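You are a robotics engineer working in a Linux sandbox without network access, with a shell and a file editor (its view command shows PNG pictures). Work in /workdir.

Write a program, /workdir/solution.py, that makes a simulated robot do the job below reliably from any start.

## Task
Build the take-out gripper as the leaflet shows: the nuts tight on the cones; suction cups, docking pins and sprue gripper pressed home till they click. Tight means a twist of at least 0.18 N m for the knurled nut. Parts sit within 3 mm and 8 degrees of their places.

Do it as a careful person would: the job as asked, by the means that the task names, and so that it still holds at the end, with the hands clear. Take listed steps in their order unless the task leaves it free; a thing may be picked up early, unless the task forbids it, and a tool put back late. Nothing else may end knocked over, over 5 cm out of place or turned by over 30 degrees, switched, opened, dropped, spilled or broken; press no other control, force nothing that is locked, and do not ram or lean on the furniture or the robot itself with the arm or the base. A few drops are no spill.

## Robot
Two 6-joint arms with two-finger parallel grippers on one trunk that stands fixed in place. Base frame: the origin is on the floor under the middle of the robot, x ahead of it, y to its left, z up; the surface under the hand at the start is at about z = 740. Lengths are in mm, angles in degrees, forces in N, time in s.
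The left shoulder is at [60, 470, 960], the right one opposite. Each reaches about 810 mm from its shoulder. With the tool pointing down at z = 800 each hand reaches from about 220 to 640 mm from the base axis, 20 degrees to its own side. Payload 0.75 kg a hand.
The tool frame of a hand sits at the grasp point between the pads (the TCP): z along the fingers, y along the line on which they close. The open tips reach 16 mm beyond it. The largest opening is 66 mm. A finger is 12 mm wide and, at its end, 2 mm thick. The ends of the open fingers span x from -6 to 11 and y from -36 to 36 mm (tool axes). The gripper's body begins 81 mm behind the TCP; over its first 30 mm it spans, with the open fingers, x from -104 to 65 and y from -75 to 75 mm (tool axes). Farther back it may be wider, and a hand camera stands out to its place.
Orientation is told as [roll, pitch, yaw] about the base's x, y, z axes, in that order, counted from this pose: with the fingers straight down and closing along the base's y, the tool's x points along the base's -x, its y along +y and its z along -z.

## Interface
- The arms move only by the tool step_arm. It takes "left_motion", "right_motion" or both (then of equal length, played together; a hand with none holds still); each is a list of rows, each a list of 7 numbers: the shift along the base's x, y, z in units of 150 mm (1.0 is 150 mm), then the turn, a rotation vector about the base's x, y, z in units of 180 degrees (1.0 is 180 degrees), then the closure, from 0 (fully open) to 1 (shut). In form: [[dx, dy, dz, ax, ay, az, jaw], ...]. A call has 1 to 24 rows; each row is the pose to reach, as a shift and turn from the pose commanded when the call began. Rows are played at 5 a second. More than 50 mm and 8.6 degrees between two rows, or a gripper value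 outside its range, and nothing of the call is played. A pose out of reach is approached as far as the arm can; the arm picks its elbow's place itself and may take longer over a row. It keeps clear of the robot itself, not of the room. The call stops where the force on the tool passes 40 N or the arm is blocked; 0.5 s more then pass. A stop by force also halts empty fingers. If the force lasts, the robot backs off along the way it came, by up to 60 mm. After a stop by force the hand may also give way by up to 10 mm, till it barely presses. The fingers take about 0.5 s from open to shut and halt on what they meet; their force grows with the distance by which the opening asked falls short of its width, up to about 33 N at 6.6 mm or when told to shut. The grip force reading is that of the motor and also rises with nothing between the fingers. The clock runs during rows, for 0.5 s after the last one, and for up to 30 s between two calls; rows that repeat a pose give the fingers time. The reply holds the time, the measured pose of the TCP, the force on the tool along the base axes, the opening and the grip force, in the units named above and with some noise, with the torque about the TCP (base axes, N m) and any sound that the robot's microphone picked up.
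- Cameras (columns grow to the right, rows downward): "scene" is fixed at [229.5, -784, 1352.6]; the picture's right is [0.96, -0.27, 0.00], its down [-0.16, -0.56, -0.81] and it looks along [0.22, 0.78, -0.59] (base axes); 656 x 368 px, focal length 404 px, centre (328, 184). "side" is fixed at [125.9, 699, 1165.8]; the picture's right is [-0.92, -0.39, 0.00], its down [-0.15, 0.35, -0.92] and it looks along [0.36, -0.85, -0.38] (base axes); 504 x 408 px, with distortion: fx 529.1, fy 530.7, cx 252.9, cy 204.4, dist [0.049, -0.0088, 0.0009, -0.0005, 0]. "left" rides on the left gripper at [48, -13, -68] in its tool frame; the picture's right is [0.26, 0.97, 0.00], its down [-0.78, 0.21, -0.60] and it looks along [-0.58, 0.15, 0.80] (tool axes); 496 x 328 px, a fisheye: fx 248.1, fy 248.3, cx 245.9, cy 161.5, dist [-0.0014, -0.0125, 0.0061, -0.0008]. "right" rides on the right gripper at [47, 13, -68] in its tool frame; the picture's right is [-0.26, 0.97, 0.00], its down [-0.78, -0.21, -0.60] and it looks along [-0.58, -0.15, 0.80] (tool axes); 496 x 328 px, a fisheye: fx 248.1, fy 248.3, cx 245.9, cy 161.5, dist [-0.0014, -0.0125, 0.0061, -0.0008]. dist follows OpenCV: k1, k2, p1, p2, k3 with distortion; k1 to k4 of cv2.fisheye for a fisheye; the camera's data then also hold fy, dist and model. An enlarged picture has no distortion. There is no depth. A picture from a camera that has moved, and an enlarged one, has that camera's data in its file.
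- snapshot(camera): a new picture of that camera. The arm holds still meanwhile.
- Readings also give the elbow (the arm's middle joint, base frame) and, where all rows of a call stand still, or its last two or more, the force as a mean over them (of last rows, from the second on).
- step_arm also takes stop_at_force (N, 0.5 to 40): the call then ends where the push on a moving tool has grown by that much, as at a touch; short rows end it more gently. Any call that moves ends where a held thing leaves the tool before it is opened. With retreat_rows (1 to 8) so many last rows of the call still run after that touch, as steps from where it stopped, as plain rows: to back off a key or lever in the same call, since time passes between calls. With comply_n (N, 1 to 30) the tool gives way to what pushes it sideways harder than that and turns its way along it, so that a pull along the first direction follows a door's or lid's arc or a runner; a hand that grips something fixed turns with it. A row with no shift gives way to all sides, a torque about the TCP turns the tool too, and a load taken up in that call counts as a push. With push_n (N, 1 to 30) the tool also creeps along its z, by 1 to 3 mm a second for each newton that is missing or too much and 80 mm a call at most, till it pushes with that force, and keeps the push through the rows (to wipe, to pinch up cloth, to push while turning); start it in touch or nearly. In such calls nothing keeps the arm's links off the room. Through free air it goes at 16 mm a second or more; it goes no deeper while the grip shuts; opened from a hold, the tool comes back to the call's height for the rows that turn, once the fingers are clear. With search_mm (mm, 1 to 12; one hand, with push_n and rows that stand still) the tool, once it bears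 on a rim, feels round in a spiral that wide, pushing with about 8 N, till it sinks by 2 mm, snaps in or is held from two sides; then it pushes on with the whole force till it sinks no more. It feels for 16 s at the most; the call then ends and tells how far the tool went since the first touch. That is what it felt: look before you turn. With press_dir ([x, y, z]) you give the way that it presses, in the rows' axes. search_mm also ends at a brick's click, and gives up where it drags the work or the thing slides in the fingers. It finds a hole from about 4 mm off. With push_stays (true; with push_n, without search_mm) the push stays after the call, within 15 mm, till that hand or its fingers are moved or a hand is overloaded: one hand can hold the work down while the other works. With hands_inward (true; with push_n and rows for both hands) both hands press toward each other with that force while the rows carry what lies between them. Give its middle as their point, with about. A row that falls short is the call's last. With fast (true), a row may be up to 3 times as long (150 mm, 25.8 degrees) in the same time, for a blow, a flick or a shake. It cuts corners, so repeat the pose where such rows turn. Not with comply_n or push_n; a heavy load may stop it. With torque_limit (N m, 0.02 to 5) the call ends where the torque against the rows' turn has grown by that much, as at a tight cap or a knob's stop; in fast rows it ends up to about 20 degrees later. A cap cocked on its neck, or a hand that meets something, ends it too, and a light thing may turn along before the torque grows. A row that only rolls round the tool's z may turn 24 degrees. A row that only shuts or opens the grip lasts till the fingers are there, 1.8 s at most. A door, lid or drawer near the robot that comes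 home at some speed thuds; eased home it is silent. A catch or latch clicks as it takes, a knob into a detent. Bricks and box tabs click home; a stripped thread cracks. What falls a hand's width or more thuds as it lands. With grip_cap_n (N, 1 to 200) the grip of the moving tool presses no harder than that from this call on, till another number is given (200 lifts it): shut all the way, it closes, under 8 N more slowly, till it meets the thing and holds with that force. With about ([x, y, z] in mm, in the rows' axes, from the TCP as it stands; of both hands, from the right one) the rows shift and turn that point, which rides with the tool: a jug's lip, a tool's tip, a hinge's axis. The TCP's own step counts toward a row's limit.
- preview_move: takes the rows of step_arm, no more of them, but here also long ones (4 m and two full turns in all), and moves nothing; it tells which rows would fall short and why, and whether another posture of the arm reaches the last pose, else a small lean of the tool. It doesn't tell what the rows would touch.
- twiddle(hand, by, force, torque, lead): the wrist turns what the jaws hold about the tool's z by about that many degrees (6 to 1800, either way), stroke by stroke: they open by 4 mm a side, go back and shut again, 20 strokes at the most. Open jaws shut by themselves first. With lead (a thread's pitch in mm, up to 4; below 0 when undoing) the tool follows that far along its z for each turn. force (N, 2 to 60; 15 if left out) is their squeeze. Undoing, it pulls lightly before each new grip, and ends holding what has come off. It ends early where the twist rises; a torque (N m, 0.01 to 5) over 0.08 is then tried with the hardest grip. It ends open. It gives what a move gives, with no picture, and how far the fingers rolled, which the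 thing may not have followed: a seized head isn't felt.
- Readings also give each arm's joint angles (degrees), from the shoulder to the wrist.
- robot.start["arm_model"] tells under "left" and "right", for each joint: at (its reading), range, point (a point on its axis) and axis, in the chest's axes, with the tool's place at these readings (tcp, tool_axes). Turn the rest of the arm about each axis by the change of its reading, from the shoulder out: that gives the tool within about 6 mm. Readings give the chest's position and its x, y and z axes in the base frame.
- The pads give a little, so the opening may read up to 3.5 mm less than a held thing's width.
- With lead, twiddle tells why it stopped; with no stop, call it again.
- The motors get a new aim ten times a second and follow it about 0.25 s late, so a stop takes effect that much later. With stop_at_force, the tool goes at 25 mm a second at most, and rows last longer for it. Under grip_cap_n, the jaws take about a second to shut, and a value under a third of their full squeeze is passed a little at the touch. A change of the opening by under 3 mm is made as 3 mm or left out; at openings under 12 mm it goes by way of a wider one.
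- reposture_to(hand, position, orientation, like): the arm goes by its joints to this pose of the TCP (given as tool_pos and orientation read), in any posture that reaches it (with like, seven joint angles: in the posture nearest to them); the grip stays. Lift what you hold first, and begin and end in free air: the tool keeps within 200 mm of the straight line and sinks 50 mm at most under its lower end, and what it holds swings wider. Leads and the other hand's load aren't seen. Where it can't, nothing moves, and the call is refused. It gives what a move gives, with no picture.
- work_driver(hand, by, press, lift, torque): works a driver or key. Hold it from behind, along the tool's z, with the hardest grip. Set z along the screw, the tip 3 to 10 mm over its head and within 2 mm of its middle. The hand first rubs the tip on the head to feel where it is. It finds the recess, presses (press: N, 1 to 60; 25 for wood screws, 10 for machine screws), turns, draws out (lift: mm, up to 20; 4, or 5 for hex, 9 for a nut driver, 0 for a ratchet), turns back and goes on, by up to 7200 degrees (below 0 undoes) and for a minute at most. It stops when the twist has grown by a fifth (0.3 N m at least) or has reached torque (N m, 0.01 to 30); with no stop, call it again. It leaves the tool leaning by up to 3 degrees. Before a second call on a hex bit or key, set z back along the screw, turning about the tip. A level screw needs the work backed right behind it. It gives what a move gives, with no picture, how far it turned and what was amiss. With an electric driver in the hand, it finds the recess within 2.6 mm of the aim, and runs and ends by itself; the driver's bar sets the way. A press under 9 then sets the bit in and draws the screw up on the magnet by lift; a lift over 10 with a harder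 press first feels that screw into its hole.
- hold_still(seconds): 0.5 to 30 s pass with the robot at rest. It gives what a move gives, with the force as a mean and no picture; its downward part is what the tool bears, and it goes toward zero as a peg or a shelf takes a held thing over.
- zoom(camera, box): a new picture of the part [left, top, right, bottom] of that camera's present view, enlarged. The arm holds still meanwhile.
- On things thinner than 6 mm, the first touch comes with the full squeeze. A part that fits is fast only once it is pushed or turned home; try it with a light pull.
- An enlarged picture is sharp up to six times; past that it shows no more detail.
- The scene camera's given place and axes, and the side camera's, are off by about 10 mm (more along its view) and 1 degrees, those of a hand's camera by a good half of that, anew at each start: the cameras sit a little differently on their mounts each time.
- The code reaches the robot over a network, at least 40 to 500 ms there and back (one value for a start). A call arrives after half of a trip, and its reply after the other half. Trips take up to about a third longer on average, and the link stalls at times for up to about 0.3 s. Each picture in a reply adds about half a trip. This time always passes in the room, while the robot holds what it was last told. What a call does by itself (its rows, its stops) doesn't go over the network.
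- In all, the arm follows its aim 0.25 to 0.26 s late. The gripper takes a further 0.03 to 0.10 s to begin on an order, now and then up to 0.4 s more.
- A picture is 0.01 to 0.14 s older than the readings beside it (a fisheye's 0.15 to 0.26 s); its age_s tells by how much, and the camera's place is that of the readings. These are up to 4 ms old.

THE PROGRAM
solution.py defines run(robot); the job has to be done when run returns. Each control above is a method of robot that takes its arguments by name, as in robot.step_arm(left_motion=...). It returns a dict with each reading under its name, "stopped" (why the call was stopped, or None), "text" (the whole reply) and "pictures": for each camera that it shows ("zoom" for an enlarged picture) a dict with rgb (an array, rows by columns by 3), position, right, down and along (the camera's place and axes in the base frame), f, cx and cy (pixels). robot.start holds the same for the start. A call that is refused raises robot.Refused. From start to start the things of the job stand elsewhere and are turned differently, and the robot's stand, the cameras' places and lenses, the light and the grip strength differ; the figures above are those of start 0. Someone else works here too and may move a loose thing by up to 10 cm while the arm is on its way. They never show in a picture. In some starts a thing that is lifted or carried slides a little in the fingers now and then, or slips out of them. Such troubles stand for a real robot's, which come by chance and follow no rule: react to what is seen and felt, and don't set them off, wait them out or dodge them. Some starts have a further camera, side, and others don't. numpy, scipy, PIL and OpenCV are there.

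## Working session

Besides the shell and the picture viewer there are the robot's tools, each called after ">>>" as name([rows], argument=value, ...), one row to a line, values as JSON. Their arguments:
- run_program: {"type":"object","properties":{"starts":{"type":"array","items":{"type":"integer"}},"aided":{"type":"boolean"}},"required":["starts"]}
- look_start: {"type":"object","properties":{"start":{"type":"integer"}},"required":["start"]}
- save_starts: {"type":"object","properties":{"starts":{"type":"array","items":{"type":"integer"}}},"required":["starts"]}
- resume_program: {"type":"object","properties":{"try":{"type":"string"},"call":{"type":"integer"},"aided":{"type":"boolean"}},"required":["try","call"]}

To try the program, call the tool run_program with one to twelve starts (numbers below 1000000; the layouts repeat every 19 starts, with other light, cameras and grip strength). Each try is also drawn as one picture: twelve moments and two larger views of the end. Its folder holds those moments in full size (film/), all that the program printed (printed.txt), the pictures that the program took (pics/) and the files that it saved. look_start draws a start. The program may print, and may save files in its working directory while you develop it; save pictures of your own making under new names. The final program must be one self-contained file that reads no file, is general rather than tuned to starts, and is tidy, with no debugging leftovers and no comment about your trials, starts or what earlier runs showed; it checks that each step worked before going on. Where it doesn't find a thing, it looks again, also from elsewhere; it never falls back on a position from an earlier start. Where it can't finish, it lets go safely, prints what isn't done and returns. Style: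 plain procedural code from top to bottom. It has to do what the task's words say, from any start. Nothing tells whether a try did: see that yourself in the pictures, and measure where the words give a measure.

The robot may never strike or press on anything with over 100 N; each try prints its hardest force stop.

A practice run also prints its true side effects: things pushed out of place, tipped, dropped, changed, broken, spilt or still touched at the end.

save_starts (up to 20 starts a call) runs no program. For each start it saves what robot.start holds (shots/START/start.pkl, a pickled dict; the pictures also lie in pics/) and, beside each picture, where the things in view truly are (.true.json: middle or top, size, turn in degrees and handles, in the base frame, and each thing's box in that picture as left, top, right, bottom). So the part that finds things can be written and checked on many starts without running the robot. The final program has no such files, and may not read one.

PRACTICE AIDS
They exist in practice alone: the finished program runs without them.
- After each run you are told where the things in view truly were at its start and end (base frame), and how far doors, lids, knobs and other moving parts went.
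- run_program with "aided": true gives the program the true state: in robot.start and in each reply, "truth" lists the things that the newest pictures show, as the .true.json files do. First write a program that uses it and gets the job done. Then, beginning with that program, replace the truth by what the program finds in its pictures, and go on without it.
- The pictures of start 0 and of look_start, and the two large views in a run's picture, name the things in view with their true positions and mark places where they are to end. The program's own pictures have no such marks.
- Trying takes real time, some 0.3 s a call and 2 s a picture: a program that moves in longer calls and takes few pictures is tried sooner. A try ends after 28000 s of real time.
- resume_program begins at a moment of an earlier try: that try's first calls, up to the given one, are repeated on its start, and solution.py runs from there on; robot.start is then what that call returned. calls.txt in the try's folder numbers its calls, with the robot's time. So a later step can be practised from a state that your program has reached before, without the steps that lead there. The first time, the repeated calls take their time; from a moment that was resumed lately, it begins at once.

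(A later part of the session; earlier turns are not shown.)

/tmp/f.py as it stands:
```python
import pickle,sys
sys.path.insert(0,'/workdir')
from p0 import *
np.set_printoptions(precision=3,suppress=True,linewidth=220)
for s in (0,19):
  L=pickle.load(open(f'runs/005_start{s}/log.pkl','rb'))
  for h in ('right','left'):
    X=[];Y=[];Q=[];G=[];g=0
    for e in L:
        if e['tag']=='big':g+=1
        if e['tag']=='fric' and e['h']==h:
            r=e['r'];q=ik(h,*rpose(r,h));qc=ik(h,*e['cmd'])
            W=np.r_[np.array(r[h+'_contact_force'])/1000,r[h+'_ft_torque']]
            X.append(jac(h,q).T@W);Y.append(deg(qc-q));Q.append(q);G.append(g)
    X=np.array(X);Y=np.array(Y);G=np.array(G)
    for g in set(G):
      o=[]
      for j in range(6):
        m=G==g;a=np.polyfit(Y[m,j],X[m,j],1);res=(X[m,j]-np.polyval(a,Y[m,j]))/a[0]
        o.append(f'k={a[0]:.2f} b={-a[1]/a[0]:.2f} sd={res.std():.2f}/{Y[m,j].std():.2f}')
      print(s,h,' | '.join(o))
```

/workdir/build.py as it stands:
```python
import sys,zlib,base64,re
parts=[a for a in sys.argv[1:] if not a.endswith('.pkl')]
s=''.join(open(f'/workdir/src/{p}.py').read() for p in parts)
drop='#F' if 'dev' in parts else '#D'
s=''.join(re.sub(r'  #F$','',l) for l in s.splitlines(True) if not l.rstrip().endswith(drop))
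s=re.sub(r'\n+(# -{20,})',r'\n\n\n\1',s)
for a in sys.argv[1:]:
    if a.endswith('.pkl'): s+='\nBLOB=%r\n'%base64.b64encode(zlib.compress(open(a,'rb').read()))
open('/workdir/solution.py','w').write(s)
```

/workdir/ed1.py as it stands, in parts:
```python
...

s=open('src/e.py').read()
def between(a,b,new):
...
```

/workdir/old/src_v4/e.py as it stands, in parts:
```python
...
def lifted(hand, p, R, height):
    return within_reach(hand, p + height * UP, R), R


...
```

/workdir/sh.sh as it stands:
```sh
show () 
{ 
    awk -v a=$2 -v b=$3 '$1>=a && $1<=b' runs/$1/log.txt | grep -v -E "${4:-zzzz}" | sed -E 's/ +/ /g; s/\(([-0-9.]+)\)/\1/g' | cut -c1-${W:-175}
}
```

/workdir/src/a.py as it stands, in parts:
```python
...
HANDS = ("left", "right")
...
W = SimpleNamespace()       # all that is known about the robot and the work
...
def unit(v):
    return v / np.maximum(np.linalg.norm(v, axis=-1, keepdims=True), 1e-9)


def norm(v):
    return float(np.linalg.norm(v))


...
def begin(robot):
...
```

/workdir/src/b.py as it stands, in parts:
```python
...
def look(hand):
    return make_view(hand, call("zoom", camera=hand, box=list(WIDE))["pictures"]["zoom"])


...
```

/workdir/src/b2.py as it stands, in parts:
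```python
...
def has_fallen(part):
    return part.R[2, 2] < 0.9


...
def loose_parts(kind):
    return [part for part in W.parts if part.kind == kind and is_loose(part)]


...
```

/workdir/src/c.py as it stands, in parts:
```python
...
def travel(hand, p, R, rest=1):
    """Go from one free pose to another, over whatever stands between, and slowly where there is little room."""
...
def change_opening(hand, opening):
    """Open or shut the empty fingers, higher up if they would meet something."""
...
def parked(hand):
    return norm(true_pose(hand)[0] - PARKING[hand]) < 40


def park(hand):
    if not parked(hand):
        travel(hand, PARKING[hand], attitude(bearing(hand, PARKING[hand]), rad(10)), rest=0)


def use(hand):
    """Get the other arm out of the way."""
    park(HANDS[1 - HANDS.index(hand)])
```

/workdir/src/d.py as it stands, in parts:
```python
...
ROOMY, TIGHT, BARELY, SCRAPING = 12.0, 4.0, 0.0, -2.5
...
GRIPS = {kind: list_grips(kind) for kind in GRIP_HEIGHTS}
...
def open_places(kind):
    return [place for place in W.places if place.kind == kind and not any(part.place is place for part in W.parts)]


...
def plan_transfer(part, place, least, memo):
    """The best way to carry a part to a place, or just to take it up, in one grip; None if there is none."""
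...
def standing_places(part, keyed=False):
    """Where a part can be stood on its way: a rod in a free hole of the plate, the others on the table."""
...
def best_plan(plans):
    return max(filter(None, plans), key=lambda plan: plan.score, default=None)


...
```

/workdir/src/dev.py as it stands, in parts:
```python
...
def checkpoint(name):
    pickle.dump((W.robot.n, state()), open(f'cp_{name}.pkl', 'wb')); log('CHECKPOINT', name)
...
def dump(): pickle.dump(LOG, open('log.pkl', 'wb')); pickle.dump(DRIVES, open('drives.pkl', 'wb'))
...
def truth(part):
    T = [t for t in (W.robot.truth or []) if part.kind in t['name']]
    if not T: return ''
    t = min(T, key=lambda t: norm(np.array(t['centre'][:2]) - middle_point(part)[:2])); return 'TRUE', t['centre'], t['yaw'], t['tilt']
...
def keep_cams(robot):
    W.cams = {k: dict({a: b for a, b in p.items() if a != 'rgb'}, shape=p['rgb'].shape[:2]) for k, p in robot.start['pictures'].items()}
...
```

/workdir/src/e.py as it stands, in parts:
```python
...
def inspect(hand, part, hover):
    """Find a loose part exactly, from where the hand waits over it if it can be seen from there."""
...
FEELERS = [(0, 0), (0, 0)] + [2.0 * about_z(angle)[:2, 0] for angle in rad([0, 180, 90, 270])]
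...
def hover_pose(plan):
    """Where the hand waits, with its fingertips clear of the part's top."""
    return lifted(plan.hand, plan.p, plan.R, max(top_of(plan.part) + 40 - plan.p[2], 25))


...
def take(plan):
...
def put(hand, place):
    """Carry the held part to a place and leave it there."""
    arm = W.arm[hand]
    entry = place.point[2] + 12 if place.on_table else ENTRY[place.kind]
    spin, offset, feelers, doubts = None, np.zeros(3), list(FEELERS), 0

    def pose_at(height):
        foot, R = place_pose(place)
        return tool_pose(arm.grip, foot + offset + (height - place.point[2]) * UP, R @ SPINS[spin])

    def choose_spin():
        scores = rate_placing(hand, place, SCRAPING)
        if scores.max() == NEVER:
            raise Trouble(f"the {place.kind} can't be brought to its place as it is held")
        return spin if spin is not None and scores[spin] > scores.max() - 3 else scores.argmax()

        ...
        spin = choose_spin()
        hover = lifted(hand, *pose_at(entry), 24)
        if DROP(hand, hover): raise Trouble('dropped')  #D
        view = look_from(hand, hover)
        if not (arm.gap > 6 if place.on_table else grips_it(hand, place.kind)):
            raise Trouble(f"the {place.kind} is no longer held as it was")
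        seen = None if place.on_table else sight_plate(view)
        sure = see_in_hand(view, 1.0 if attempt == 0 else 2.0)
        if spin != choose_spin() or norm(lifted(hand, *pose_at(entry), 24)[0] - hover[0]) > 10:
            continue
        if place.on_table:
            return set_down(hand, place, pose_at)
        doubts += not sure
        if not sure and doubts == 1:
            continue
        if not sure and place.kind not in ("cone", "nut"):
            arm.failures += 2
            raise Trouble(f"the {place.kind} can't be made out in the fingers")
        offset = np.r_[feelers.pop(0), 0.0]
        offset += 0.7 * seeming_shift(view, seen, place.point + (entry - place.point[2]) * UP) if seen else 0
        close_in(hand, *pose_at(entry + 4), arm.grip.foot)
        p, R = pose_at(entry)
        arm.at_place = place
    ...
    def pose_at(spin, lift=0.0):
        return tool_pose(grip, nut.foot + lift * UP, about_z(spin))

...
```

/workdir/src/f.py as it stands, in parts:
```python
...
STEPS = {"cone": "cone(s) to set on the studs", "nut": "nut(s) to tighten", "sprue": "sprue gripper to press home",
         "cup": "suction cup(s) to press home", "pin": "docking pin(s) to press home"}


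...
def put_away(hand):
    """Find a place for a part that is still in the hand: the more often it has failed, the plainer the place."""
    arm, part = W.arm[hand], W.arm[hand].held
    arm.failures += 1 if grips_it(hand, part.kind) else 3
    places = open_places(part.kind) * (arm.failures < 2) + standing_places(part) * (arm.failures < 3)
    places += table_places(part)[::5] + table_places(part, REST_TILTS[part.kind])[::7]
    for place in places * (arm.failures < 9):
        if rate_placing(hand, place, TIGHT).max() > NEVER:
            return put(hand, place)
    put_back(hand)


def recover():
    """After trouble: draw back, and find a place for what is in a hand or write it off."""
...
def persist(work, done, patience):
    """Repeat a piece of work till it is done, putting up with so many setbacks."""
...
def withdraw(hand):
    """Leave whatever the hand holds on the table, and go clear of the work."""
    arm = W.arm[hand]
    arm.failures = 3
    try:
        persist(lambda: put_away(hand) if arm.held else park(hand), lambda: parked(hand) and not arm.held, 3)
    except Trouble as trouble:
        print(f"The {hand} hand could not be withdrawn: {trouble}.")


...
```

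View /workdir/v/a.png

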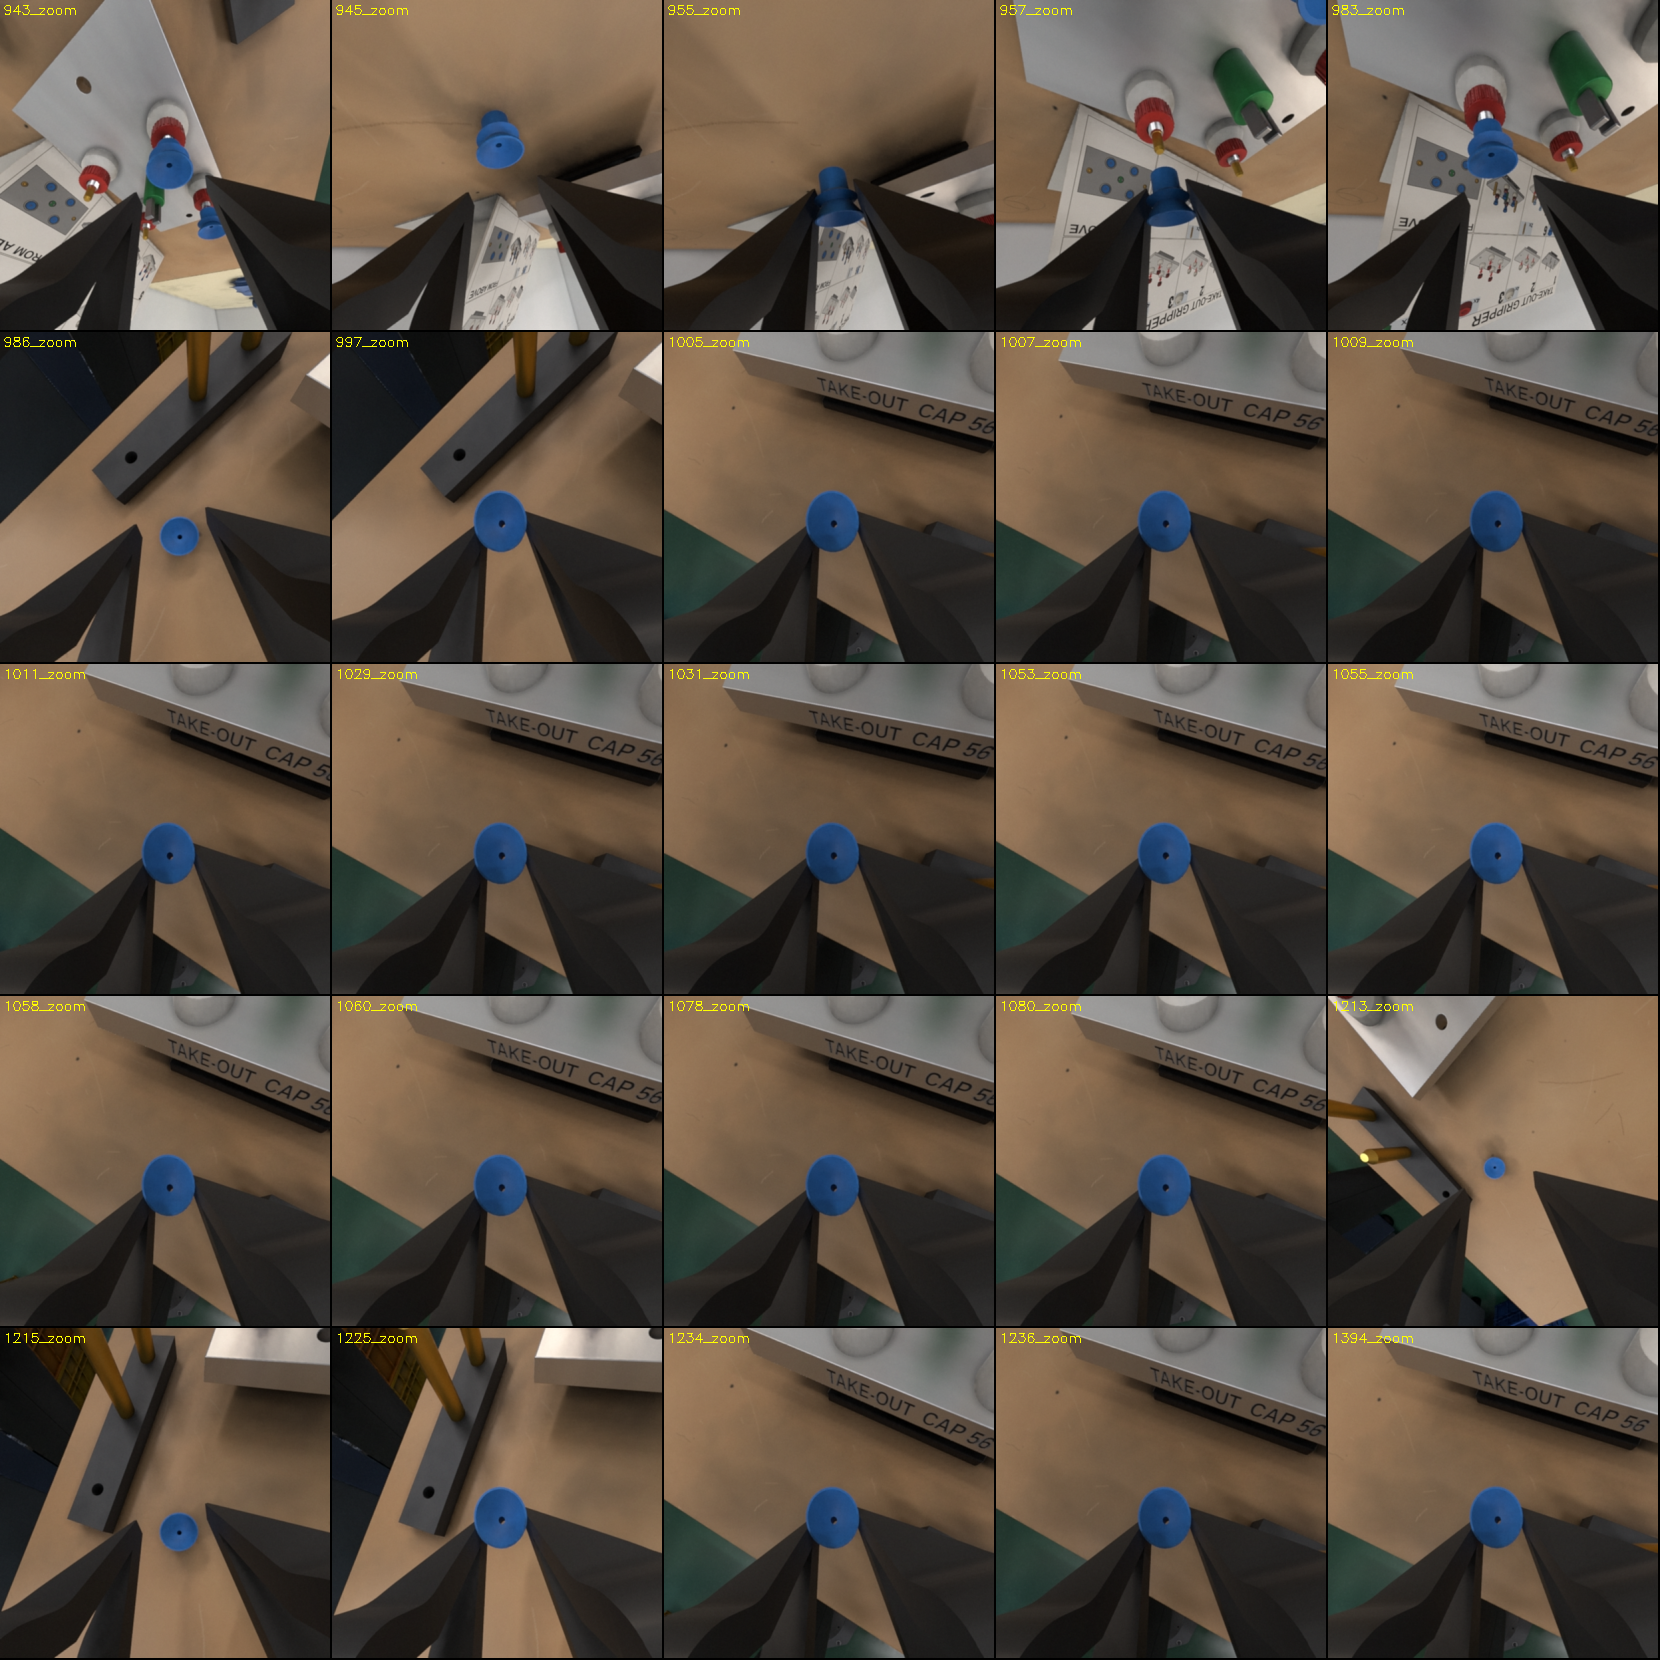

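```bash
cd /workdir && python3 - <<'E'
s=open('src/e.py').read()
a="""    spin, offset, feelers, doubts = None, np.zeros(3), list(FEELERS), 0
"""
b="""    spin, offset, feelers, doubts, changes = None, np.zeros(3), list(FEELERS), 0, 0
"""
assert a in s; s=s.replace(a,b)
a="""        if spin != choose_spin() or norm(lifted(hand, *pose_at(entry), 24)[0] - hover[0]) > 10:
            continue
"""
b="""        if spin != choose_spin() or norm(lifted(hand, *pose_at(entry), 24)[0] - hover[0]) > 10:
            spin, changes = choose_spin(), changes + 1
            log('   REAIM', changes)  #D
            if changes <= 2:
                continue
            travel(hand, *lifted(hand, *pose_at(entry), 24))
"""
assert a in s; s=s.replace(a,b)
open('src/e.py','w').write(s)
s=open('src/f.py').read()
a="""    arm.failures = 3
    try:
        persist(lambda: put_away(hand) if arm.held else park(hand), lambda: parked(hand) and not arm.held, 3)
"""
b="""    arm.failures = LAST_RESORT - 3
    try:
        persist(lambda: put_away(hand) if arm.held else park(hand), lambda: parked(hand) and not arm.held, 15)
"""
assert a in s; s=s.replace(a,b)
a="""    for place in places * (arm.failures < 9):
"""
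b="""    for place in places * (arm.failures < LAST_RESORT):
"""
assert a in s; s=s.replace(a,b)
a="""         "cup": "suction cup(s) to press home", "pin": "docking pin(s) to press home"}
"""
b=a+"""LAST_RESORT = 7       # after so many failures a held part goes back to where it was taken up
"""
assert a in s; s=s.replace(a,b)
open('src/f.py','w').write(s)
E
cat > src/x8.py <<'E'

SHOTS = False
def run(robot):
    robot = Spy(robot); begin(robot); keep_cams(robot)
    try:
        persist(survey, lambda: W.parts, 2); checkpoint('survey'); t0 = W.reply['time_s']
        plain = GRIPS['cup']; eye = W.arm['right'].mount_p
        angle = lambda g: np.degrees(np.arccos(unit(eye - g.foot - 26 * g.R[:, 2]) @ g.R[:, 2]))
        count = 0
        for k in range(6):
            cups = [p for p in loose_parts('cup') if not has_fallen(p)]
            if not cups or W.reply['time_s'] > t0 + 330: break
            part = cups[k % len(cups)]; lo, hi = [(0, 10), (9, 14), (0, 11), (13, 20)][k % 4]
            GRIPS['cup'] = [g for g in plain if lo <= angle(g) < hi]
            goals = open_places('cup') if k >= 3 else standing_places(part)[:6]
            choose = lambda: best_plan(plan_transfer(part, g, TIGHT, {}) for g in goals)
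            plan = choose()
            if not plan: continue
            def work():
                use(plan.hand); change_opening(plan.hand, 38.); inspect(plan.hand, part, hover_pose(plan)); p2 = choose() or plan
                log('ENDON', lo, hi, p2.hand, p2.R[:, 2], p2.place.point); GRIPS['cup'] = plain
                use(p2.hand); take(p2); put(p2.hand, p2.place); done.append(1)
            done = []
            try: work()
            except Trouble as t:
                log('TROUBLE', t); GRIPS['cup'] = plain
                persist(lambda: recover(), lambda: not any(W.arm[h].held for h in HANDS), 5)
            GRIPS['cup'] = plain; look(plan.hand); log('AFTER', part.foot, truth(part))
    except Trouble as t: print('Stopped', t)
    except Exception: log(format_exc()); print('CRASH', format_exc()[-400:])
    dump()
E
python3 build.py a b b2 c d e dev f x8; sed -n 55,115p src/b2.py; grep -n "failures" src/*.py | grep -v "^src/x"
```

```text
    clear = (np.hypot(ray[..., 0], ray[..., 1]) >= radius).all(1)
    pieces = [(X[clear], tangent[clear], outward[clear], [MATERIAL[kind]] * clear.sum())]
    top = foot + shape[-1][0] * R[:, 2]
    if norm(eye - top) < 130 and unit(eye - top) @ R[:, 2] > 0.3:
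        pieces += [(*circle(top, radius, 24, R), ["any"] * 24) for radius in INNER_RIMS.get(kind, ())]
    return [np.concatenate(x) for x in zip(*pieces)]


def fit_part(view, kind, foot, R, frame, spread, reach, pinch=1.0, mark=None):
    """Fit a part's pose to its outline; spread tells how far it may shift and turn along the frame's axes.

    A soft part is squeezed along the frame's y to the share of its width that pinch gives.
    A mark is the pixel at which a point of the part's axis was found.
    """
    squeeze = frame @ np.diag([1.0, pinch, 1.0]) @ frame.T
    x, middle = np.zeros(6), middle_of(kind)
    fit = SimpleNamespace(kind=kind, foot=foot, R=R)
    scale = view.f / norm(foot + R @ middle - view.p)
    fringe = int(3 * scale) + 1

    def by_pose(X, J):
        return np.hstack([J @ frame, np.cross(X - fit.foot - fit.R @ middle, J) @ frame])

    for reach in np.geomspace(max(reach * scale, 4), 2.5, 6):
        X, tangent, outward, material = part_outline(kind, np.linalg.solve(squeeze, view.p - fit.foot), 0 * UP, fit.R)
        edges = measure_edges(view, fit.foot + X @ squeeze, tangent @ squeeze, outward, material, reach, fringe)
        if edges is None:
            return None
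        prior = np.diag(np.asarray(spread, float) ** -2)
        pull = prior @ x
        if mark is not None:
            point = fit.foot + MARK_HEIGHT[kind] * fit.R[:, 2]
            uv = project(view, point)[0]
            J = by_pose(point, (project(view, point + 0.1 * LEVEL)[0] - uv).T / 0.1)
            prior, pull = prior + 4 * J.T @ J, pull - 4 * J.T @ (mark - uv)
        x += robust_step(edges, by_pose(edges.X, edges.J), reach, prior, np.linalg.solve(prior, pull))
        fit.R = turn(frame @ x[3:]) @ R
        fit.foot = foot + R @ middle + frame @ x[:3] - fit.R @ middle
    fit.edges, fit.share, fit.scale = edges, edges.good.sum() / len(X), scale
    return fit


def find_dot(view, near):
    """The pixel of the dark dot in the bowl of a cup that is near a point, or None."""
    scale = view.f / norm(near - view.p)
    light = cv2.GaussianBlur(np.log(view.light), (0, 0), 0.5 * scale)
    blue = (view.looks["blue"] > 0.4).astype(np.uint8)
    blue = cv2.morphologyEx(blue, cv2.MORPH_CLOSE, np.ones((int(4 * scale),) * 2))
    pixels = np.stack(np.indices(light.shape)[::-1], -1)
    possible = np.linalg.norm(pixels - project(view, near)[0], axis=-1) < 12 * scale
    possible &= cv2.distanceTransform(blue, cv2.DIST_L2, 3) > 3.5 * scale
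    ring = np.round(circle(0 * UP, 2.4 * scale, 10)[0][:, :2]).astype(int)
    darker = (np.min([np.roll(light, shift, (0, 1)) for shift in ring], 0) - light) * possible
    if darker.max() < 0.2:
        return None
    darkest = pixels.reshape(-1, 2)[darker.argmax()]
    core = (darker > darker.max() / 2) & (np.linalg.norm(pixels - darkest, axis=-1) < 2 * scale)
    return np.average(pixels[core], 0, darker[core])


def paint_hull(view, mask, points):
src/a.py:416:                                      failures=0, play=PLAY, doubt=np.diag(np.r_[np.zeros(6), PLAY_SPREAD ** 2]),
src/e.py:267:    arm.held, arm.taken_at, arm.at_place, arm.failures = part, (p, R), None, int(not plan.place.final)
src/e.py:507:            arm.failures += 2
src/f.py:7:LAST_RESORT = 7       # after so many failures a held part goes back to where it was taken up
src/f.py:41:    arm.failures += 1 if grips_it(hand, part.kind) else 3
src/f.py:42:    places = open_places(part.kind) * (arm.failures < 2) + standing_places(part) * (arm.failures < 3)
src/f.py:44:    for place in places * (arm.failures < LAST_RESORT):
src/f.py:112:    arm.failures = LAST_RESORT - 3
```

>>> run_program(starts=[1025,1026,1031,1034], aided=true)

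```text
start 1025: the program ran to its end; ended at 682 s after 381 calls; force stops 0; side effects: none; picture: runs/036_start1025/film.png
truly, at the start (base frame, mm): stand-off cone middle [342.0, 87.0, 751.0], turned 31.0 degrees; stand-off cone middle [422.0, 37.0, 751.0], turned 107.0 degrees; stand-off cone middle [399.0, 184.0, 751.0], turned -103.0 degrees; stand-off cone middle [559.0, 195.0, 751.0], turned -160.0 degrees; knurled nut middle [422.0, 261.0, 747.0], turned -2.0 degrees; suction cup middle [598.0, -246.0, 753.0], turned 121.0 degrees; knurled nut middle [399.0, 407.0, 747.0], turned -130.0 degrees; suction cup middle [454.0, -196.0, 753.0], turned -36.0 degrees; knurled nut middle [494.0, 228.0, 747.0], turned 122.0 degrees; suction cup middle [527.0, -315.0, 753.0], turned 64.0 degrees; knurled nut middle [495.0, 289.0, 747.0], turned 99.0 degrees; suction cup middle [550.0, -140.0, 753.0], turned -56.0 degrees; docking pin middle [370.0, -40.0, 786.0], turned -90.0 degrees; docking pin middle [370.0, -100.0, 786.0], turned -90.0 degrees; sprue gripper middle [502.0, -175.0, 780.0], turned -8.0 degrees
truly, at the end (base frame, mm): stand-off cone middle [342.0, 87.0, 751.0], turned 31.0 degrees; stand-off cone middle [422.0, 37.0, 751.0], turned 107.0 degrees; stand-off cone middle [399.0, 184.0, 751.0], turned -103.0 degrees; stand-off cone middle [559.0, 195.0, 751.0], turned -160.0 degrees; knurled nut middle [422.0, 261.0, 747.0], turned -2.0 degrees; suction cup middle [463.0, -3.0, 848.0], turned 39.0 degrees; knurled nut middle [399.0, 407.0, 747.0], turned -130.0 degrees; suction cup middle [433.0, -118.0, 753.0], turned 13.0 degrees; knurled nut middle [494.0, 228.0, 747.0], turned 122.0 degrees; suction cup middle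 [547.0, 84.0, 849.0], turned -175.0 degrees; knurled nut middle [495.0, 289.0, 747.0], turned 99.0 degrees; suction cup middle [547.0, -4.0, 849.0], turned -13.0 degrees; docking pin middle [370.0, -40.0, 786.0], turned -90.0 degrees; docking pin middle [370.0, -100.0, 786.0], turned -90.0 degrees; sprue gripper middle [502.0, -175.0, 780.0], turned -8.0 degrees; leaflet middle [740.0, 139.0, 873.0], turned -101.0 degrees

start 1026: the program ran to its end; ended at 430 s after 270 calls; force stops 0; side effects: none; picture: runs/036_start1026/film.png
truly, at the start (base frame, mm): stand-off cone middle [544.0, -21.0, 751.0], turned 9.0 degrees; stand-off cone middle [269.0, -59.0, 751.0], turned -110.0 degrees; stand-off cone middle [339.0, -5.0, 751.0], turned 125.0 degrees; stand-off cone middle [447.0, 83.0, 751.0], turned 43.0 degrees; knurled nut middle [338.0, 92.0, 747.0], turned 1.0 degrees; suction cup middle [284.0, -378.0, 753.0], turned 76.0 degrees; knurled nut middle [489.0, 278.0, 747.0], turned -138.0 degrees; suction cup middle [441.0, -408.0, 753.0], turned -148.0 degrees; knurled nut middle [394.0, 240.0, 747.0], turned -170.0 degrees; suction cup middle [474.0, -216.0, 753.0], turned 97.0 degrees; knurled nut middle [377.0, -307.0, 747.0], turned -78.0 degrees; suction cup middle [547.0, -176.0, 753.0], turned 80.0 degrees; docking pin middle [320.0, -140.0, 786.0], turned -90.0 degrees; docking pin middle [320.0, -200.0, 786.0], turned -90.0 degrees; sprue gripper middle [388.0, -202.0, 780.0], turned -132.0 degrees
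truly, at the end (base frame, mm): stand-off cone middle [544.0, -21.0, 751.0], turned 9.0 degrees; stand-off cone middle [269.0, -59.0, 751.0], turned -110.0 degrees; stand-off cone middle [339.0, -5.0, 751.0], turned 125.0 degrees; stand-off cone middle [447.0, 83.0, 751.0], turned 43.0 degrees; knurled nut middle [338.0, 92.0, 747.0], turned 1.0 degrees; suction cup middle [413.0, -104.0, 849.0], turned 67.0 degrees; knurled nut middle [489.0, 278.0, 747.0], turned -138.0 degrees; suction cup middle [311.0, 141.0, 753.0], turned 130.0 degrees; knurled nut middle [394.0, 240.0, 747.0], turned -170.0 degrees; suction cup middle [312.0, 42.0, 753.0], turned 84.0 degrees; knurled nut middle [377.0, -307.0, 747.0], turned -78.0 degrees; suction cup middle [413.0, -17.0, 848.0], turned -169.0 degrees; docking pin middle [320.0, -140.0, 786.0], turned -90.0 degrees; docking pin middle [320.0, -200.0, 786.0], turned -90.0 degrees; sprue gripper middle [388.0, -202.0, 780.0], turned -132.0 degrees; leaflet middle [738.0, -60.0, 873.0], turned -91.0 degrees

start 1031: the program ran to its end; ended at 330 s after 199 calls; force stops 0; side effects: none; picture: runs/036_start1031/film.png
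truly, at the start (base frame, mm): stand-off cone middle [474.0, 215.0, 751.0], turned 16.0 degrees; stand-off cone middle [424.0, 317.0, 751.0], turned -24.0 degrees; stand-off cone middle [353.0, 241.0, 751.0], turned 56.0 degrees; stand-off cone middle [331.0, 22.0, 751.0], turned 104.0 degrees; knurled nut middle [295.0, 93.0, 747.0], turned 128.0 degrees; suction cup middle [469.0, -330.0, 753.0], turned -94.0 degrees; knurled nut middle [383.0, 144.0, 747.0], turned 13.0 degrees; suction cup middle [519.0, -321.0, 753.0], turned -108.0 degrees; knurled nut middle [547.0, 173.0, 747.0], turned 74.0 degrees; suction cup middle [495.0, -162.0, 753.0], turned 79.0 degrees; knurled nut middle [594.0, 88.0, 747.0], turned -180.0 degrees; suction cup middle [565.0, -38.0, 753.0], turned 126.0 degrees; docking pin middle [320.0, -90.0, 786.0], turned -90.0 degrees; docking pin middle [320.0, -150.0, 786.0], turned -90.0 degrees; sprue gripper middle [352.0, -251.0, 780.0], turned -70.0 degrees
truly, at the end (base frame, mm): stand-off cone middle [474.0, 215.0, 751.0], turned 16.0 degrees; stand-off cone middle [424.0, 317.0, 751.0], turned -24.0 degrees; stand-off cone middle [353.0, 241.0, 751.0], turned 56.0 degrees; stand-off cone middle [331.0, 22.0, 751.0], turned 104.0 degrees; knurled nut middle [295.0, 93.0, 747.0], turned 128.0 degrees; suction cup middle [413.0, -54.0, 849.0], turned -133.0 degrees; knurled nut middle [383.0, 144.0, 747.0], turned 13.0 degrees; suction cup middle [497.0, -54.0, 849.0], turned -1.0 degrees; knurled nut middle [547.0, 173.0, 747.0], turned 74.0 degrees; suction cup middle [308.0, 151.0, 753.0], turned 54.0 degrees; knurled nut middle [594.0, 88.0, 747.0], turned -180.0 degrees; suction cup middle [565.0, -38.0, 753.0], turned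 126.0 degrees; docking pin middle [320.0, -90.0, 786.0], turned -90.0 degrees; docking pin middle [320.0, -150.0, 786.0], turned -90.0 degrees; sprue gripper middle [352.0, -251.0, 780.0], turned -70.0 degrees; leaflet middle [748.0, 36.0, 873.0], turned -92.0 degrees

start 1034: the program ran to its end; ended at 541 s after 333 calls; force stops 0; side effects: none; picture: runs/036_start1034/film.png
truly, at the start (base frame, mm): stand-off cone middle [490.0, 152.0, 751.0], turned 1.0 degrees; stand-off cone middle [580.0, 208.0, 751.0], turned 108.0 degrees; stand-off cone middle [547.0, -39.0, 751.0], turned 152.0 degrees; stand-off cone middle [478.0, 59.0, 751.0], turned -4.0 degrees; knurled nut middle [332.0, 171.0, 747.0], turned 75.0 degrees; suction cup middle [570.0, -292.0, 753.0], turned -53.0 degrees; knurled nut middle [360.0, -38.0, 747.0], turned 35.0 degrees; suction cup middle [395.0, -362.0, 753.0], turned 84.0 degrees; knurled nut middle [407.0, 131.0, 747.0], turned -70.0 degrees; suction cup middle [514.0, -248.0, 753.0], turned 105.0 degrees; knurled nut middle [299.0, -110.0, 747.0], turned 45.0 degrees; suction cup middle [414.0, -308.0, 753.0], turned -146.0 degrees; docking pin middle [320.0, -190.0, 786.0], turned -90.0 degrees; docking pin middle [320.0, -250.0, 786.0], turned -90.0 degrees; sprue gripper middle [373.0, -102.0, 780.0], turned -147.0 degrees
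truly, at the end (base frame, mm): stand-off cone middle [490.0, 152.0, 751.0], turned 1.0 degrees; stand-off cone middle [580.0, 208.0, 751.0], turned 108.0 degrees; stand-off cone middle [547.0, -39.0, 751.0], turned 152.0 degrees; stand-off cone middle [478.0, 59.0, 751.0], turned -4.0 degrees; knurled nut middle [332.0, 171.0, 747.0], turned 75.0 degrees; suction cup middle [374.0, 51.0, 753.0], turned -94.0 degrees; knurled nut middle [360.0, -38.0, 747.0], turned 35.0 degrees; suction cup middle [413.0, -154.0, 849.0], turned 117.0 degrees; knurled nut middle [407.0, 131.0, 747.0], turned -70.0 degrees; suction cup middle [497.0, -66.0, 850.0], turned -63.0 degrees; knurled nut middle [299.0, -110.0, 747.0], turned 45.0 degrees; suction cup middle [310.0, -25.0, 753.0], turned 126.0 degrees; docking pin middle [320.0, -190.0, 786.0], turned -90.0 degrees; docking pin middle [320.0, -250.0, 786.0], turned -90.0 degrees; sprue gripper middle [373.0, -102.0, 780.0], turned -147.0 degrees; leaflet middle [741.0, -80.0, 873.0], turned -91.0 degrees
```

```bash
cd /workdir && . ./sh.sh; W=210; for s in 1025 1034; do echo == $s; show 036_start$s 49 999 'XXXX' | grep -E 'ENDON|TROUBLE|inhand|INHAND|REAIM|AFTER|LOST|entering|set down|CRASH' ; done 2>&1 | head -130
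```

```text
== 1025
 52 128 ENDON 0 10 right [ 0.1 0.4 -0.9] [ -70. -160. -50.]
 62 141 inhand cup [-3.6 0.2 23.2] (([-0.8, -0.1, -2.5]), ([-1.4, -2.2, 3.7]), 1.0, 41) None
 64 147 inhand cup [-4.4 0.1 20.7] (([ 0.5, 0.1, -0.5]), ([ 1. , -0.1, -2.7]), 1.0, 41) None
 64 147 REAIM 1
 66 151 inhand cup [-3.9 0.2 20.2] (([0.3, 0. , 0.2]), ([ 0.8, 0.9, -1.5]), 1.0, 39) None
 72 160 set down err [-0.9 0.4 1.3] F [-4.6 -3.2 7. ] Tz 0.05 gap 21.4
 77 166 AFTER [ 430.3 -117.6 740. ] ('TRUE', [433.0, -118.0, 753.0], 13.0, 0)
 79 173 ENDON 9 14 right [ 0.3 0.2 -0.9] [ -70. -220. -50.]
 89 188 inhand cup [-2.6 -2.1 24.6] (([-2.5, -2. , -4.4]), ([ 8.9, -3.1, -10.3]), 1.0, 43) [257.5 304.7]
 91 194 inhand cup [-5. -4.2 20.2] (([0.1, 0.6, 0.2]), ([ 0.6, 2.1, -5.7]), 0.98, 43) [258. 304.8]
 97 202 set down err [0.1 1. 1.2] F [ 0.4 -1.5 6. ] Tz 0.03 gap 21.4
 102 208 AFTER [ 430.4 -177.6 740. ] ('TRUE', [436.0, -175.0, 753.0], 6.0, 0)
 104 214 ENDON 0 11 right [-0.4 0.4 -0.8] [-110. 80. -50.]
 115 229 inhand cup [-4.2 0.1 24.2] (([ 1.3, 0.8, -1.8]), ([-1.4, 1. , -2.7]), 1.0, 42) None
 119 244 inhand cup [-2.9 0.9 22.4] (([ 0.6, 0.4, -0.3]), ([ 0. , 0.6, -2.4]), 1.0, 44) None
 128 256 set down err [2.1 1.3 0.1] F [-3.8 -8.6 6.5] Tz 0.03 gap 21.6
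 133 262 AFTER [391.4 122.6 740. ] ('TRUE', [397.0, 123.0, 753.0], -39.0, 0)
 137 276 ENDON 13 20 right [-0. 0.3 -1. ] [-42. -43.5 46. ]
 147 289 inhand cup [-1.2 0.1 23.2] (([-0.1, 0.2, -2.9]), ([-0.8, -1.1, -3.6]), 0.94, 46) [257.5 305.1]
 151 304 inhand cup [-1.3 0.3 20.3] (([-0.1, 0.2, 0. ]), ([ 1.3, -0.6, -4.8]), 0.96, 50) [258. 304.7]
 160 315 entering 56.7 err [0.1 0.3 0.5] [-3.9, -5.9, 5.6] 1.5
 161 318 entering 56.0 err [ 2.8 2.3 -0.2] [-1.2, -1.9, 5.4] 2.5
 162 321 entering 54.1 err [ 0.3 0.7 -2.1] [2.0, 1.5, 3.0] 3.5
 163 324 entering 52.4 err [ 0. 0.3 -3.8] [2.8, 4.7, 5.5] 4.5
 178 342 AFTER [457.3 -2. 835.9] ('TRUE', [463.0, -3.0, 848.0], 39.0, 0)
 182 356 ENDON 0 10 right [-0. 0.5 -0.8] [ 42. -43.5 46. ]
 193 371 inhand cup [-4.1 0.2 22.8] (([-0. , -0.2, -2.2]), ([-2.9, 0.1, 6.3]), 1.0, 45) None
 195 376 inhand cup [-4.1 0. 20.6] (([-0. , 0. , -0.4]), ([-0.8, -0.1, 1.1]), 1.0, 43) None
 202 385 entering 55.8 err [ 0.5 0.2 -0.6] [-4.4, -3.6, 3.5] 1.5
 203 388 entering 51.5 err [ 0.4 0. -4.8] [-0.3, 1.4, 2.1] 2.5
 219 407 AFTER [541.3 -1.7 836.1] ('TRUE', [547.0, -4.0, 849.0], -13.0, 0)
 224 424 ENDON 9 14 left [ 0.3 0.2 -0.9] [-42. 43.5 46. ]
 234 437 inhand cup [-2.2 -0. 25.6] (([-3.2, 3.5, -1.2]), ([-11.2, -4.5, 3.1]), 1.0, 42) [257.6 285.3]
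 238 450 inhand cup [-5.4 3.4 24.5] (([0.7, 0.5, 0.5]), ([-3.5, 2.7, 4.4]), 0.98, 41) [257.6 284.5]
 244 458 entering 59.6 err [ 1.8 -1.1 3.2] [-0.7, 0.6, 1.2] 1.5
 245 461 entering 56.4 err [ 1.9 -2.6 0.1] [1.7, -0.9, 1.1] 2.5
 246 464 entering 56.5 err [-0.4 -2.4 0.2] [2.0, -0.4, 2.7] 3.5
 247 467 entering 56.3 err [-1.7 -3.9 -0.1] [2.3, -1.9, 5.7] 4.5
 248 470 entering 56.5 err [-2.3 -2.6 0.1] [0.8, -1.4, 3.3] 0
 252 474 inhand cup [-4.7 3.9 25. ] (([-0.2, 1.3, -0.2]), ([-9.7, 2.3, 12.3]), 0.95, 42) [257.7 284.7]
 262 486 entering 56.4 err [-1. -0.9 -0.1] [-2.8, 2.4, 2.9] 1.5
 263 489 entering 56.1 err [ 2.3 -2.2 -0.3] [-0.7, 1.0, 4.1] 2.5
 264 492 entering 56.0 err [-0.1 -1.5 -0.4] [-0.8, 2.3, 5.8] 3.5
 265 495 entering 56.0 err [ 0.6 -1.7 -0.4] [0.4, -0.6, 6.2] 4.5
 266 498 entering 55.7 err [-1.2 -0.8 -0.7] [0.6, -0.6, 8.0] 0
 270 503 inhand cup [-4.9 5.2 24.7] (([-1.2, 2.7, -2.6]), ([-12.8, -2.1, 6.1]), 1.0, 46) [258.5 286.2]
 278 513 entering 55.8 err [ 0.5 -0.3 -0.6] [-1.2, 0.6, 2.2] 1.5
 279 516 entering 54.6 err [ 0.2 -0.5 -1.8] [-2.6, 2.3, 0.7] 2.5
 280 519 entering 53.2 err [ 2.3 0.9 -3.3] [0.7, -0.8, 1.2] 3.5
 281 522 entering 53.1 err [ 1.2 0.1 -3.3] [0.1, 0.1, 2.1] 4.5
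 282 525 entering 52.5 err [ 0.7 -1.2 -3.9] [1.9, -1.5, 1.2] 0
 295 541 inhand cup [-6.1 7.9 22.1] (([0.4, 0.1, 0.2]), ([-6.3, 6.3, 10.7]), 0.96, 45) [258.6 285.7]
 305 554 entering 56.7 err [ 1. -1. 0.5] [-1.5, 0.9, 3.1] 1.5
 306 557 entering 56.6 err [ 1. -1.1 0.4] [1.0, -0.5, 3.3] 2.5
 307 560 entering 56.5 err [ 1. -1.5 0.2] [-0.4, 0.2, 5.8] 3.5
 308 563 entering 56.5 err [ 0. -1.4 0.2] [1.4, -1.4, 6.1] 4.5
 309 566 entering 56.5 err [ 0.3 -1.2 0.2] [-0.5, 0.4, 5.2] 0
 313 570 inhand cup [-5.8 8. 22.3] (([ 0.2, -0. , -0.1]), ([-8.2, 7.1, 14.9]), 1.0, 46) [258.8 285.5]
 318 577 entering 58.5 err [ 0.4 -0.4 2.3] [0.6, -0.1, 1.1] 1.5
 319 580 entering 56.8 err [ 0.5 -0.8 0.6] [1.1, 0.0, 1.8] 2.5
 320 583 entering 56.2 err [ 1.6 -1.6 -0. ] [0.1, -0.8, 2.2] 3.5
 321 586 entering 55.3 err [ 1.5 0.5 -1. ] [1.8, -0.6, 2.0] 4.5
 322 589 entering 55.6 err [ 1.2 -0.7 -0.6] [2.6, -0.4, 2.2] 0
 326 594 inhand cup [-5.6 8. 22.2] (([ 0.4, -2.8, 2.2]), ([-3.6, 11.6, 25.6]), 1.0, 42) [257.5 284.9]
 326 594 REAIM 1
 328 599 inhand cup [-5.2 5.2 24.4] (([ 1.7, -1.8, 0.6]), ([-2. , 7.4, 17.1]), 0.95, 40) [257.7 283.6]
 341 616 entering 56.2 err [-0.2 0.1 -0.3] [-3.1, 2.2, 2.8] 1.5
 342 619 entering 56.2 err [ 1. -2.1 -0.3] [2.2, 0.4, 6.0] 2.5
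 343 622 entering 56.1 err [ 0.7 -2.4 -0.4] [4.7, -3.9, 6.9] 3.5
 344 625 entering 56.1 err [-0.6 -1.7 -0.3] [-2.1, 2.0, 3.8] 4.5
 345 628 entering 55.7 err [-1.3 -1. -0.8] [-1.6, 2.1, 6.8] 0
 347 630 TROUBLE the cup would not go into its place
 352 640 inhand cup [-3.5 3.4 25. ] (([-0.4, 0.9, -1. ]), ([-5.7, 0.1, 7.1]), 1.0, 43) [258. 284.8]
 362 652 entering 56.0 err [-0.3 0. -0.2] [-5.3, 3.6, 4.4] 1.5
 363 655 entering 56.1 err [ 0.7 -1.9 -0.2] [0.4, 0.5, 6.7] 2.5
 364 658 entering 56.2 err [-0.1 -2.6 -0.1] [-2.9, 1.7, 5.2] 3.5
 365 661 entering 55.4 err [-0.8 -3.1 -0.8] [-2.0, 1.4, 6.5] 4.5
 366 664 entering 47.8 err [-3.9 -0.4 -8.5] [-2.9, 1.3, 2.3] 0
 381 682 AFTER [541. 85. 836.1] ('TRUE', [547.0, 84.0, 849.0], -175.0, 5)
== 1034
 52 116 ENDON 0 10 right [-0.4 -0.2 -0.9] [-150. 80. -50.]
 62 128 inhand cup [-4.3 0. 23.8] (([ 0.2, -7.2, -3.4]), ([21.9, -3.2, 6.3]), 1.0, 47) [249.6 291.4]
 65 138 inhand cup [-4.1 -7.2 20.4] (([-0.7, 1. , 0.9]), ([-2.1, -0. , -2. ]), 0.98, 42) None
 71 146 set down err [1.4 0.3 1.5] F [-1.7 -1.8 4.9] Tz 0.01 gap 21.6
 76 151 AFTER [307.2 -26.4 740. ] ('TRUE', [310.0, -25.0, 753.0], 126.0, 0)
 78 156 ENDON 9 14 right [-0.1 0.4 -0.9] [-150. 180. -50.]
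 88 168 inhand cup [-2.1 0.1 22.9] (([-1.6, -2.7, -2.8]), ([ 16.2, -2.3, -13.1]), 1.0, 45) [252.2 295.9]
 91 176 inhand cup [-3.7 -2.5 20.1] (([-0.6, 1. , 0.2]), ([ 2.7, 0.8, -12.4]), 0.98, 43) [252.9 296.7]
 99 186 set down err [0. 0.6 0.6] F [-0.6 -3.8 7.5] Tz 0.05 gap 21.1
 104 192 AFTER [305.8 73.7 740. ] ('TRUE', [306.0, 74.0, 753.0], 121.0, 0)
 107 199 ENDON 0 11 right [-0.2 0.4 -0.9] [-90. 160. -50.]
 118 212 inhand cup [-4. 0.1 22.6] (([-0. , -0.8, -2. ]), ([ 1.5, -0.3, 6. ]), 1.0, 47) None
 122 226 inhand cup [-4.1 -0.7 20.5] (([-0.8, -5.4, -2.8]), ([12.3, -6.2, 10.8]), 1.0, 44) [250.1 296.5]
 122 226 REAIM 1
 124 232 inhand cup [-4.9 -6.1 17.8] (([ 1.4, -0.8, 0.5]), ([ 7. , 8. , -7.4]), 0.98, 44) [249.9 295.1]
 124 232 REAIM 2
 126 233 inhand cup [-3.5 -6.9 18.3] (([ 0.3, -0.2, -0.3]), ([ 6.7, 5.3, -10.7]), 0.96, 44) [249.8 294.9]
 126 233 REAIM 3
 135 244 set down err [0.3 3. 2.4] F [-2.2 -5.1 6.2] Tz -0.03 gap 20.9
 140 249 AFTER [366.3 55.9 740. ] ('TRUE', [374.0, 51.0, 753.0], -94.0, 0)
 144 261 ENDON 13 20 right [-0.3 -0. -1. ] [-42. -43.5 46. ]
 154 272 inhand cup [-1.1 0. 24.4] (([ 0.3, 0.1, -2.2]), ([ 0.9, -0.8, 6. ]), 0.88, 51) [253.4 294.5]
 156 278 inhand cup [-0.8 0.1 22.1] (([ 0. , -0.5, 0.3]), ([ 0.6, -1. , 4.9]), 0.96, 49) [253.6 294.1]
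 164 287 entering 57.1 err [0.4 0.3 0.8] [0.3, 0.1, 5.3] 1.5
 165 290 entering 57.0 err [0.7 0.3 0.7] [4.6, 3.2, 9.4] 2.5
 166 293 entering 51.7 err [-0.3 -0.6 -4.6] [0.4, 1.5, 1.5] 3.5
 177 304 AFTER [ 415.1 -150.1 835.9] ('TRUE', [413.0, -154.0, 849.0], 117.0, 0)
 182 316 ENDON 0 10 left [-0. 0.5 -0.9] [-42. 43.5 46. ]
 192 328 inhand cup [-5.3 0.1 22.8] (([ 1.5, 7.1, -2.3]), ([-24.8, 0.5, 0.8]), 1.0, 46) [257.9 298.6]
 195 338 inhand cup [-3.9 7.1 20.5] (([-0.7, 1.4, -1.7]), ([-8.5, -0.1, 5. ]), 0.98, 41) [257.9 299.7]
 202 346 entering 57.9 err [ 0.5 -0.8 1.7] [0.7, -0.2, 3.0] 1.5
 203 349 entering 55.3 err [ 2.2 0.7 -0.9] [3.4, -2.5, 2.2] 2.5
 204 352 entering 54.5 err [ 2.8 0.1 -1.7] [0.6, 0.2, 5.2] 3.5
 205 354 entering 54.6 err [ 2.3 -0.4 -1.6] [3.1, -1.1, 4.0] 4.5
 206 357 entering 54.7 err [ 2.2 -0.4 -1.5] [2.8, -2.7, 2.7] 0
 210 361 inhand cup [-4.5 8.6 18.8] (([1.1, 0.3, 0.1]), ([-3.9, 5.5, 4.1]), 0.98, 42) [258.4 299.1]
 220 372 entering 55.5 err [ 1.1 -0.1 -0.9] [-1.6, 2.8, 4.8] 1.5
 221 375 entering 54.4 err [ 1.9 -0.3 -2. ] [-0.5, 1.0, 7.8] 2.5
 222 378 entering 54.5 err [ 1.8 -0.3 -1.9] [0.6, 1.2, 6.7] 3.5
 223 380 entering 54.3 err [ 2. 0.2 -2.1] [0.2, 3.3, 6.8] 4.5
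 224 383 entering 54.4 err [ 1.9 0.6 -2. ] [2.2, -1.2, 2.1] 0
 228 388 inhand cup [-3.5 8.9 19. ] (([-0.5, -0.3, 0.2]), ([-0.6, 1.1, 3.5]), 0.93, 40) [258.1 299.4]
 236 396 entering 54.4 err [ 0.4 -0.3 -2.1] [-2.0, 3.9, 5.1] 1.5
 237 399 entering 53.9 err [ 0. -3.5 -2.6] [0.0, 0.2, 1.9] 2.5
 238 402 entering 53.7 err [-0.6 -2.9 -2.8] [0.4, -2.5, 2.5] 3.5
 239 405 entering 54.0 err [-0.7 -2.6 -2.5] [1.4, -4.4, 3.3] 4.5
 240 408 entering 54.5 err [-0.2 -1.1 -2. ] [1.6, -2.7, 4.2] 0
 244 412 inhand cup [-3.9 8.5 19.2] (([-0.5, -1.7, 1.8]), ([-3.3, 8.7, 17.4]), 0.95, 41) [256.8 298.7]
 251 420 entering 57.6 err [ 0.3 -0.9 1.3] [-0.2, 2.1, 4.4] 1.5
```

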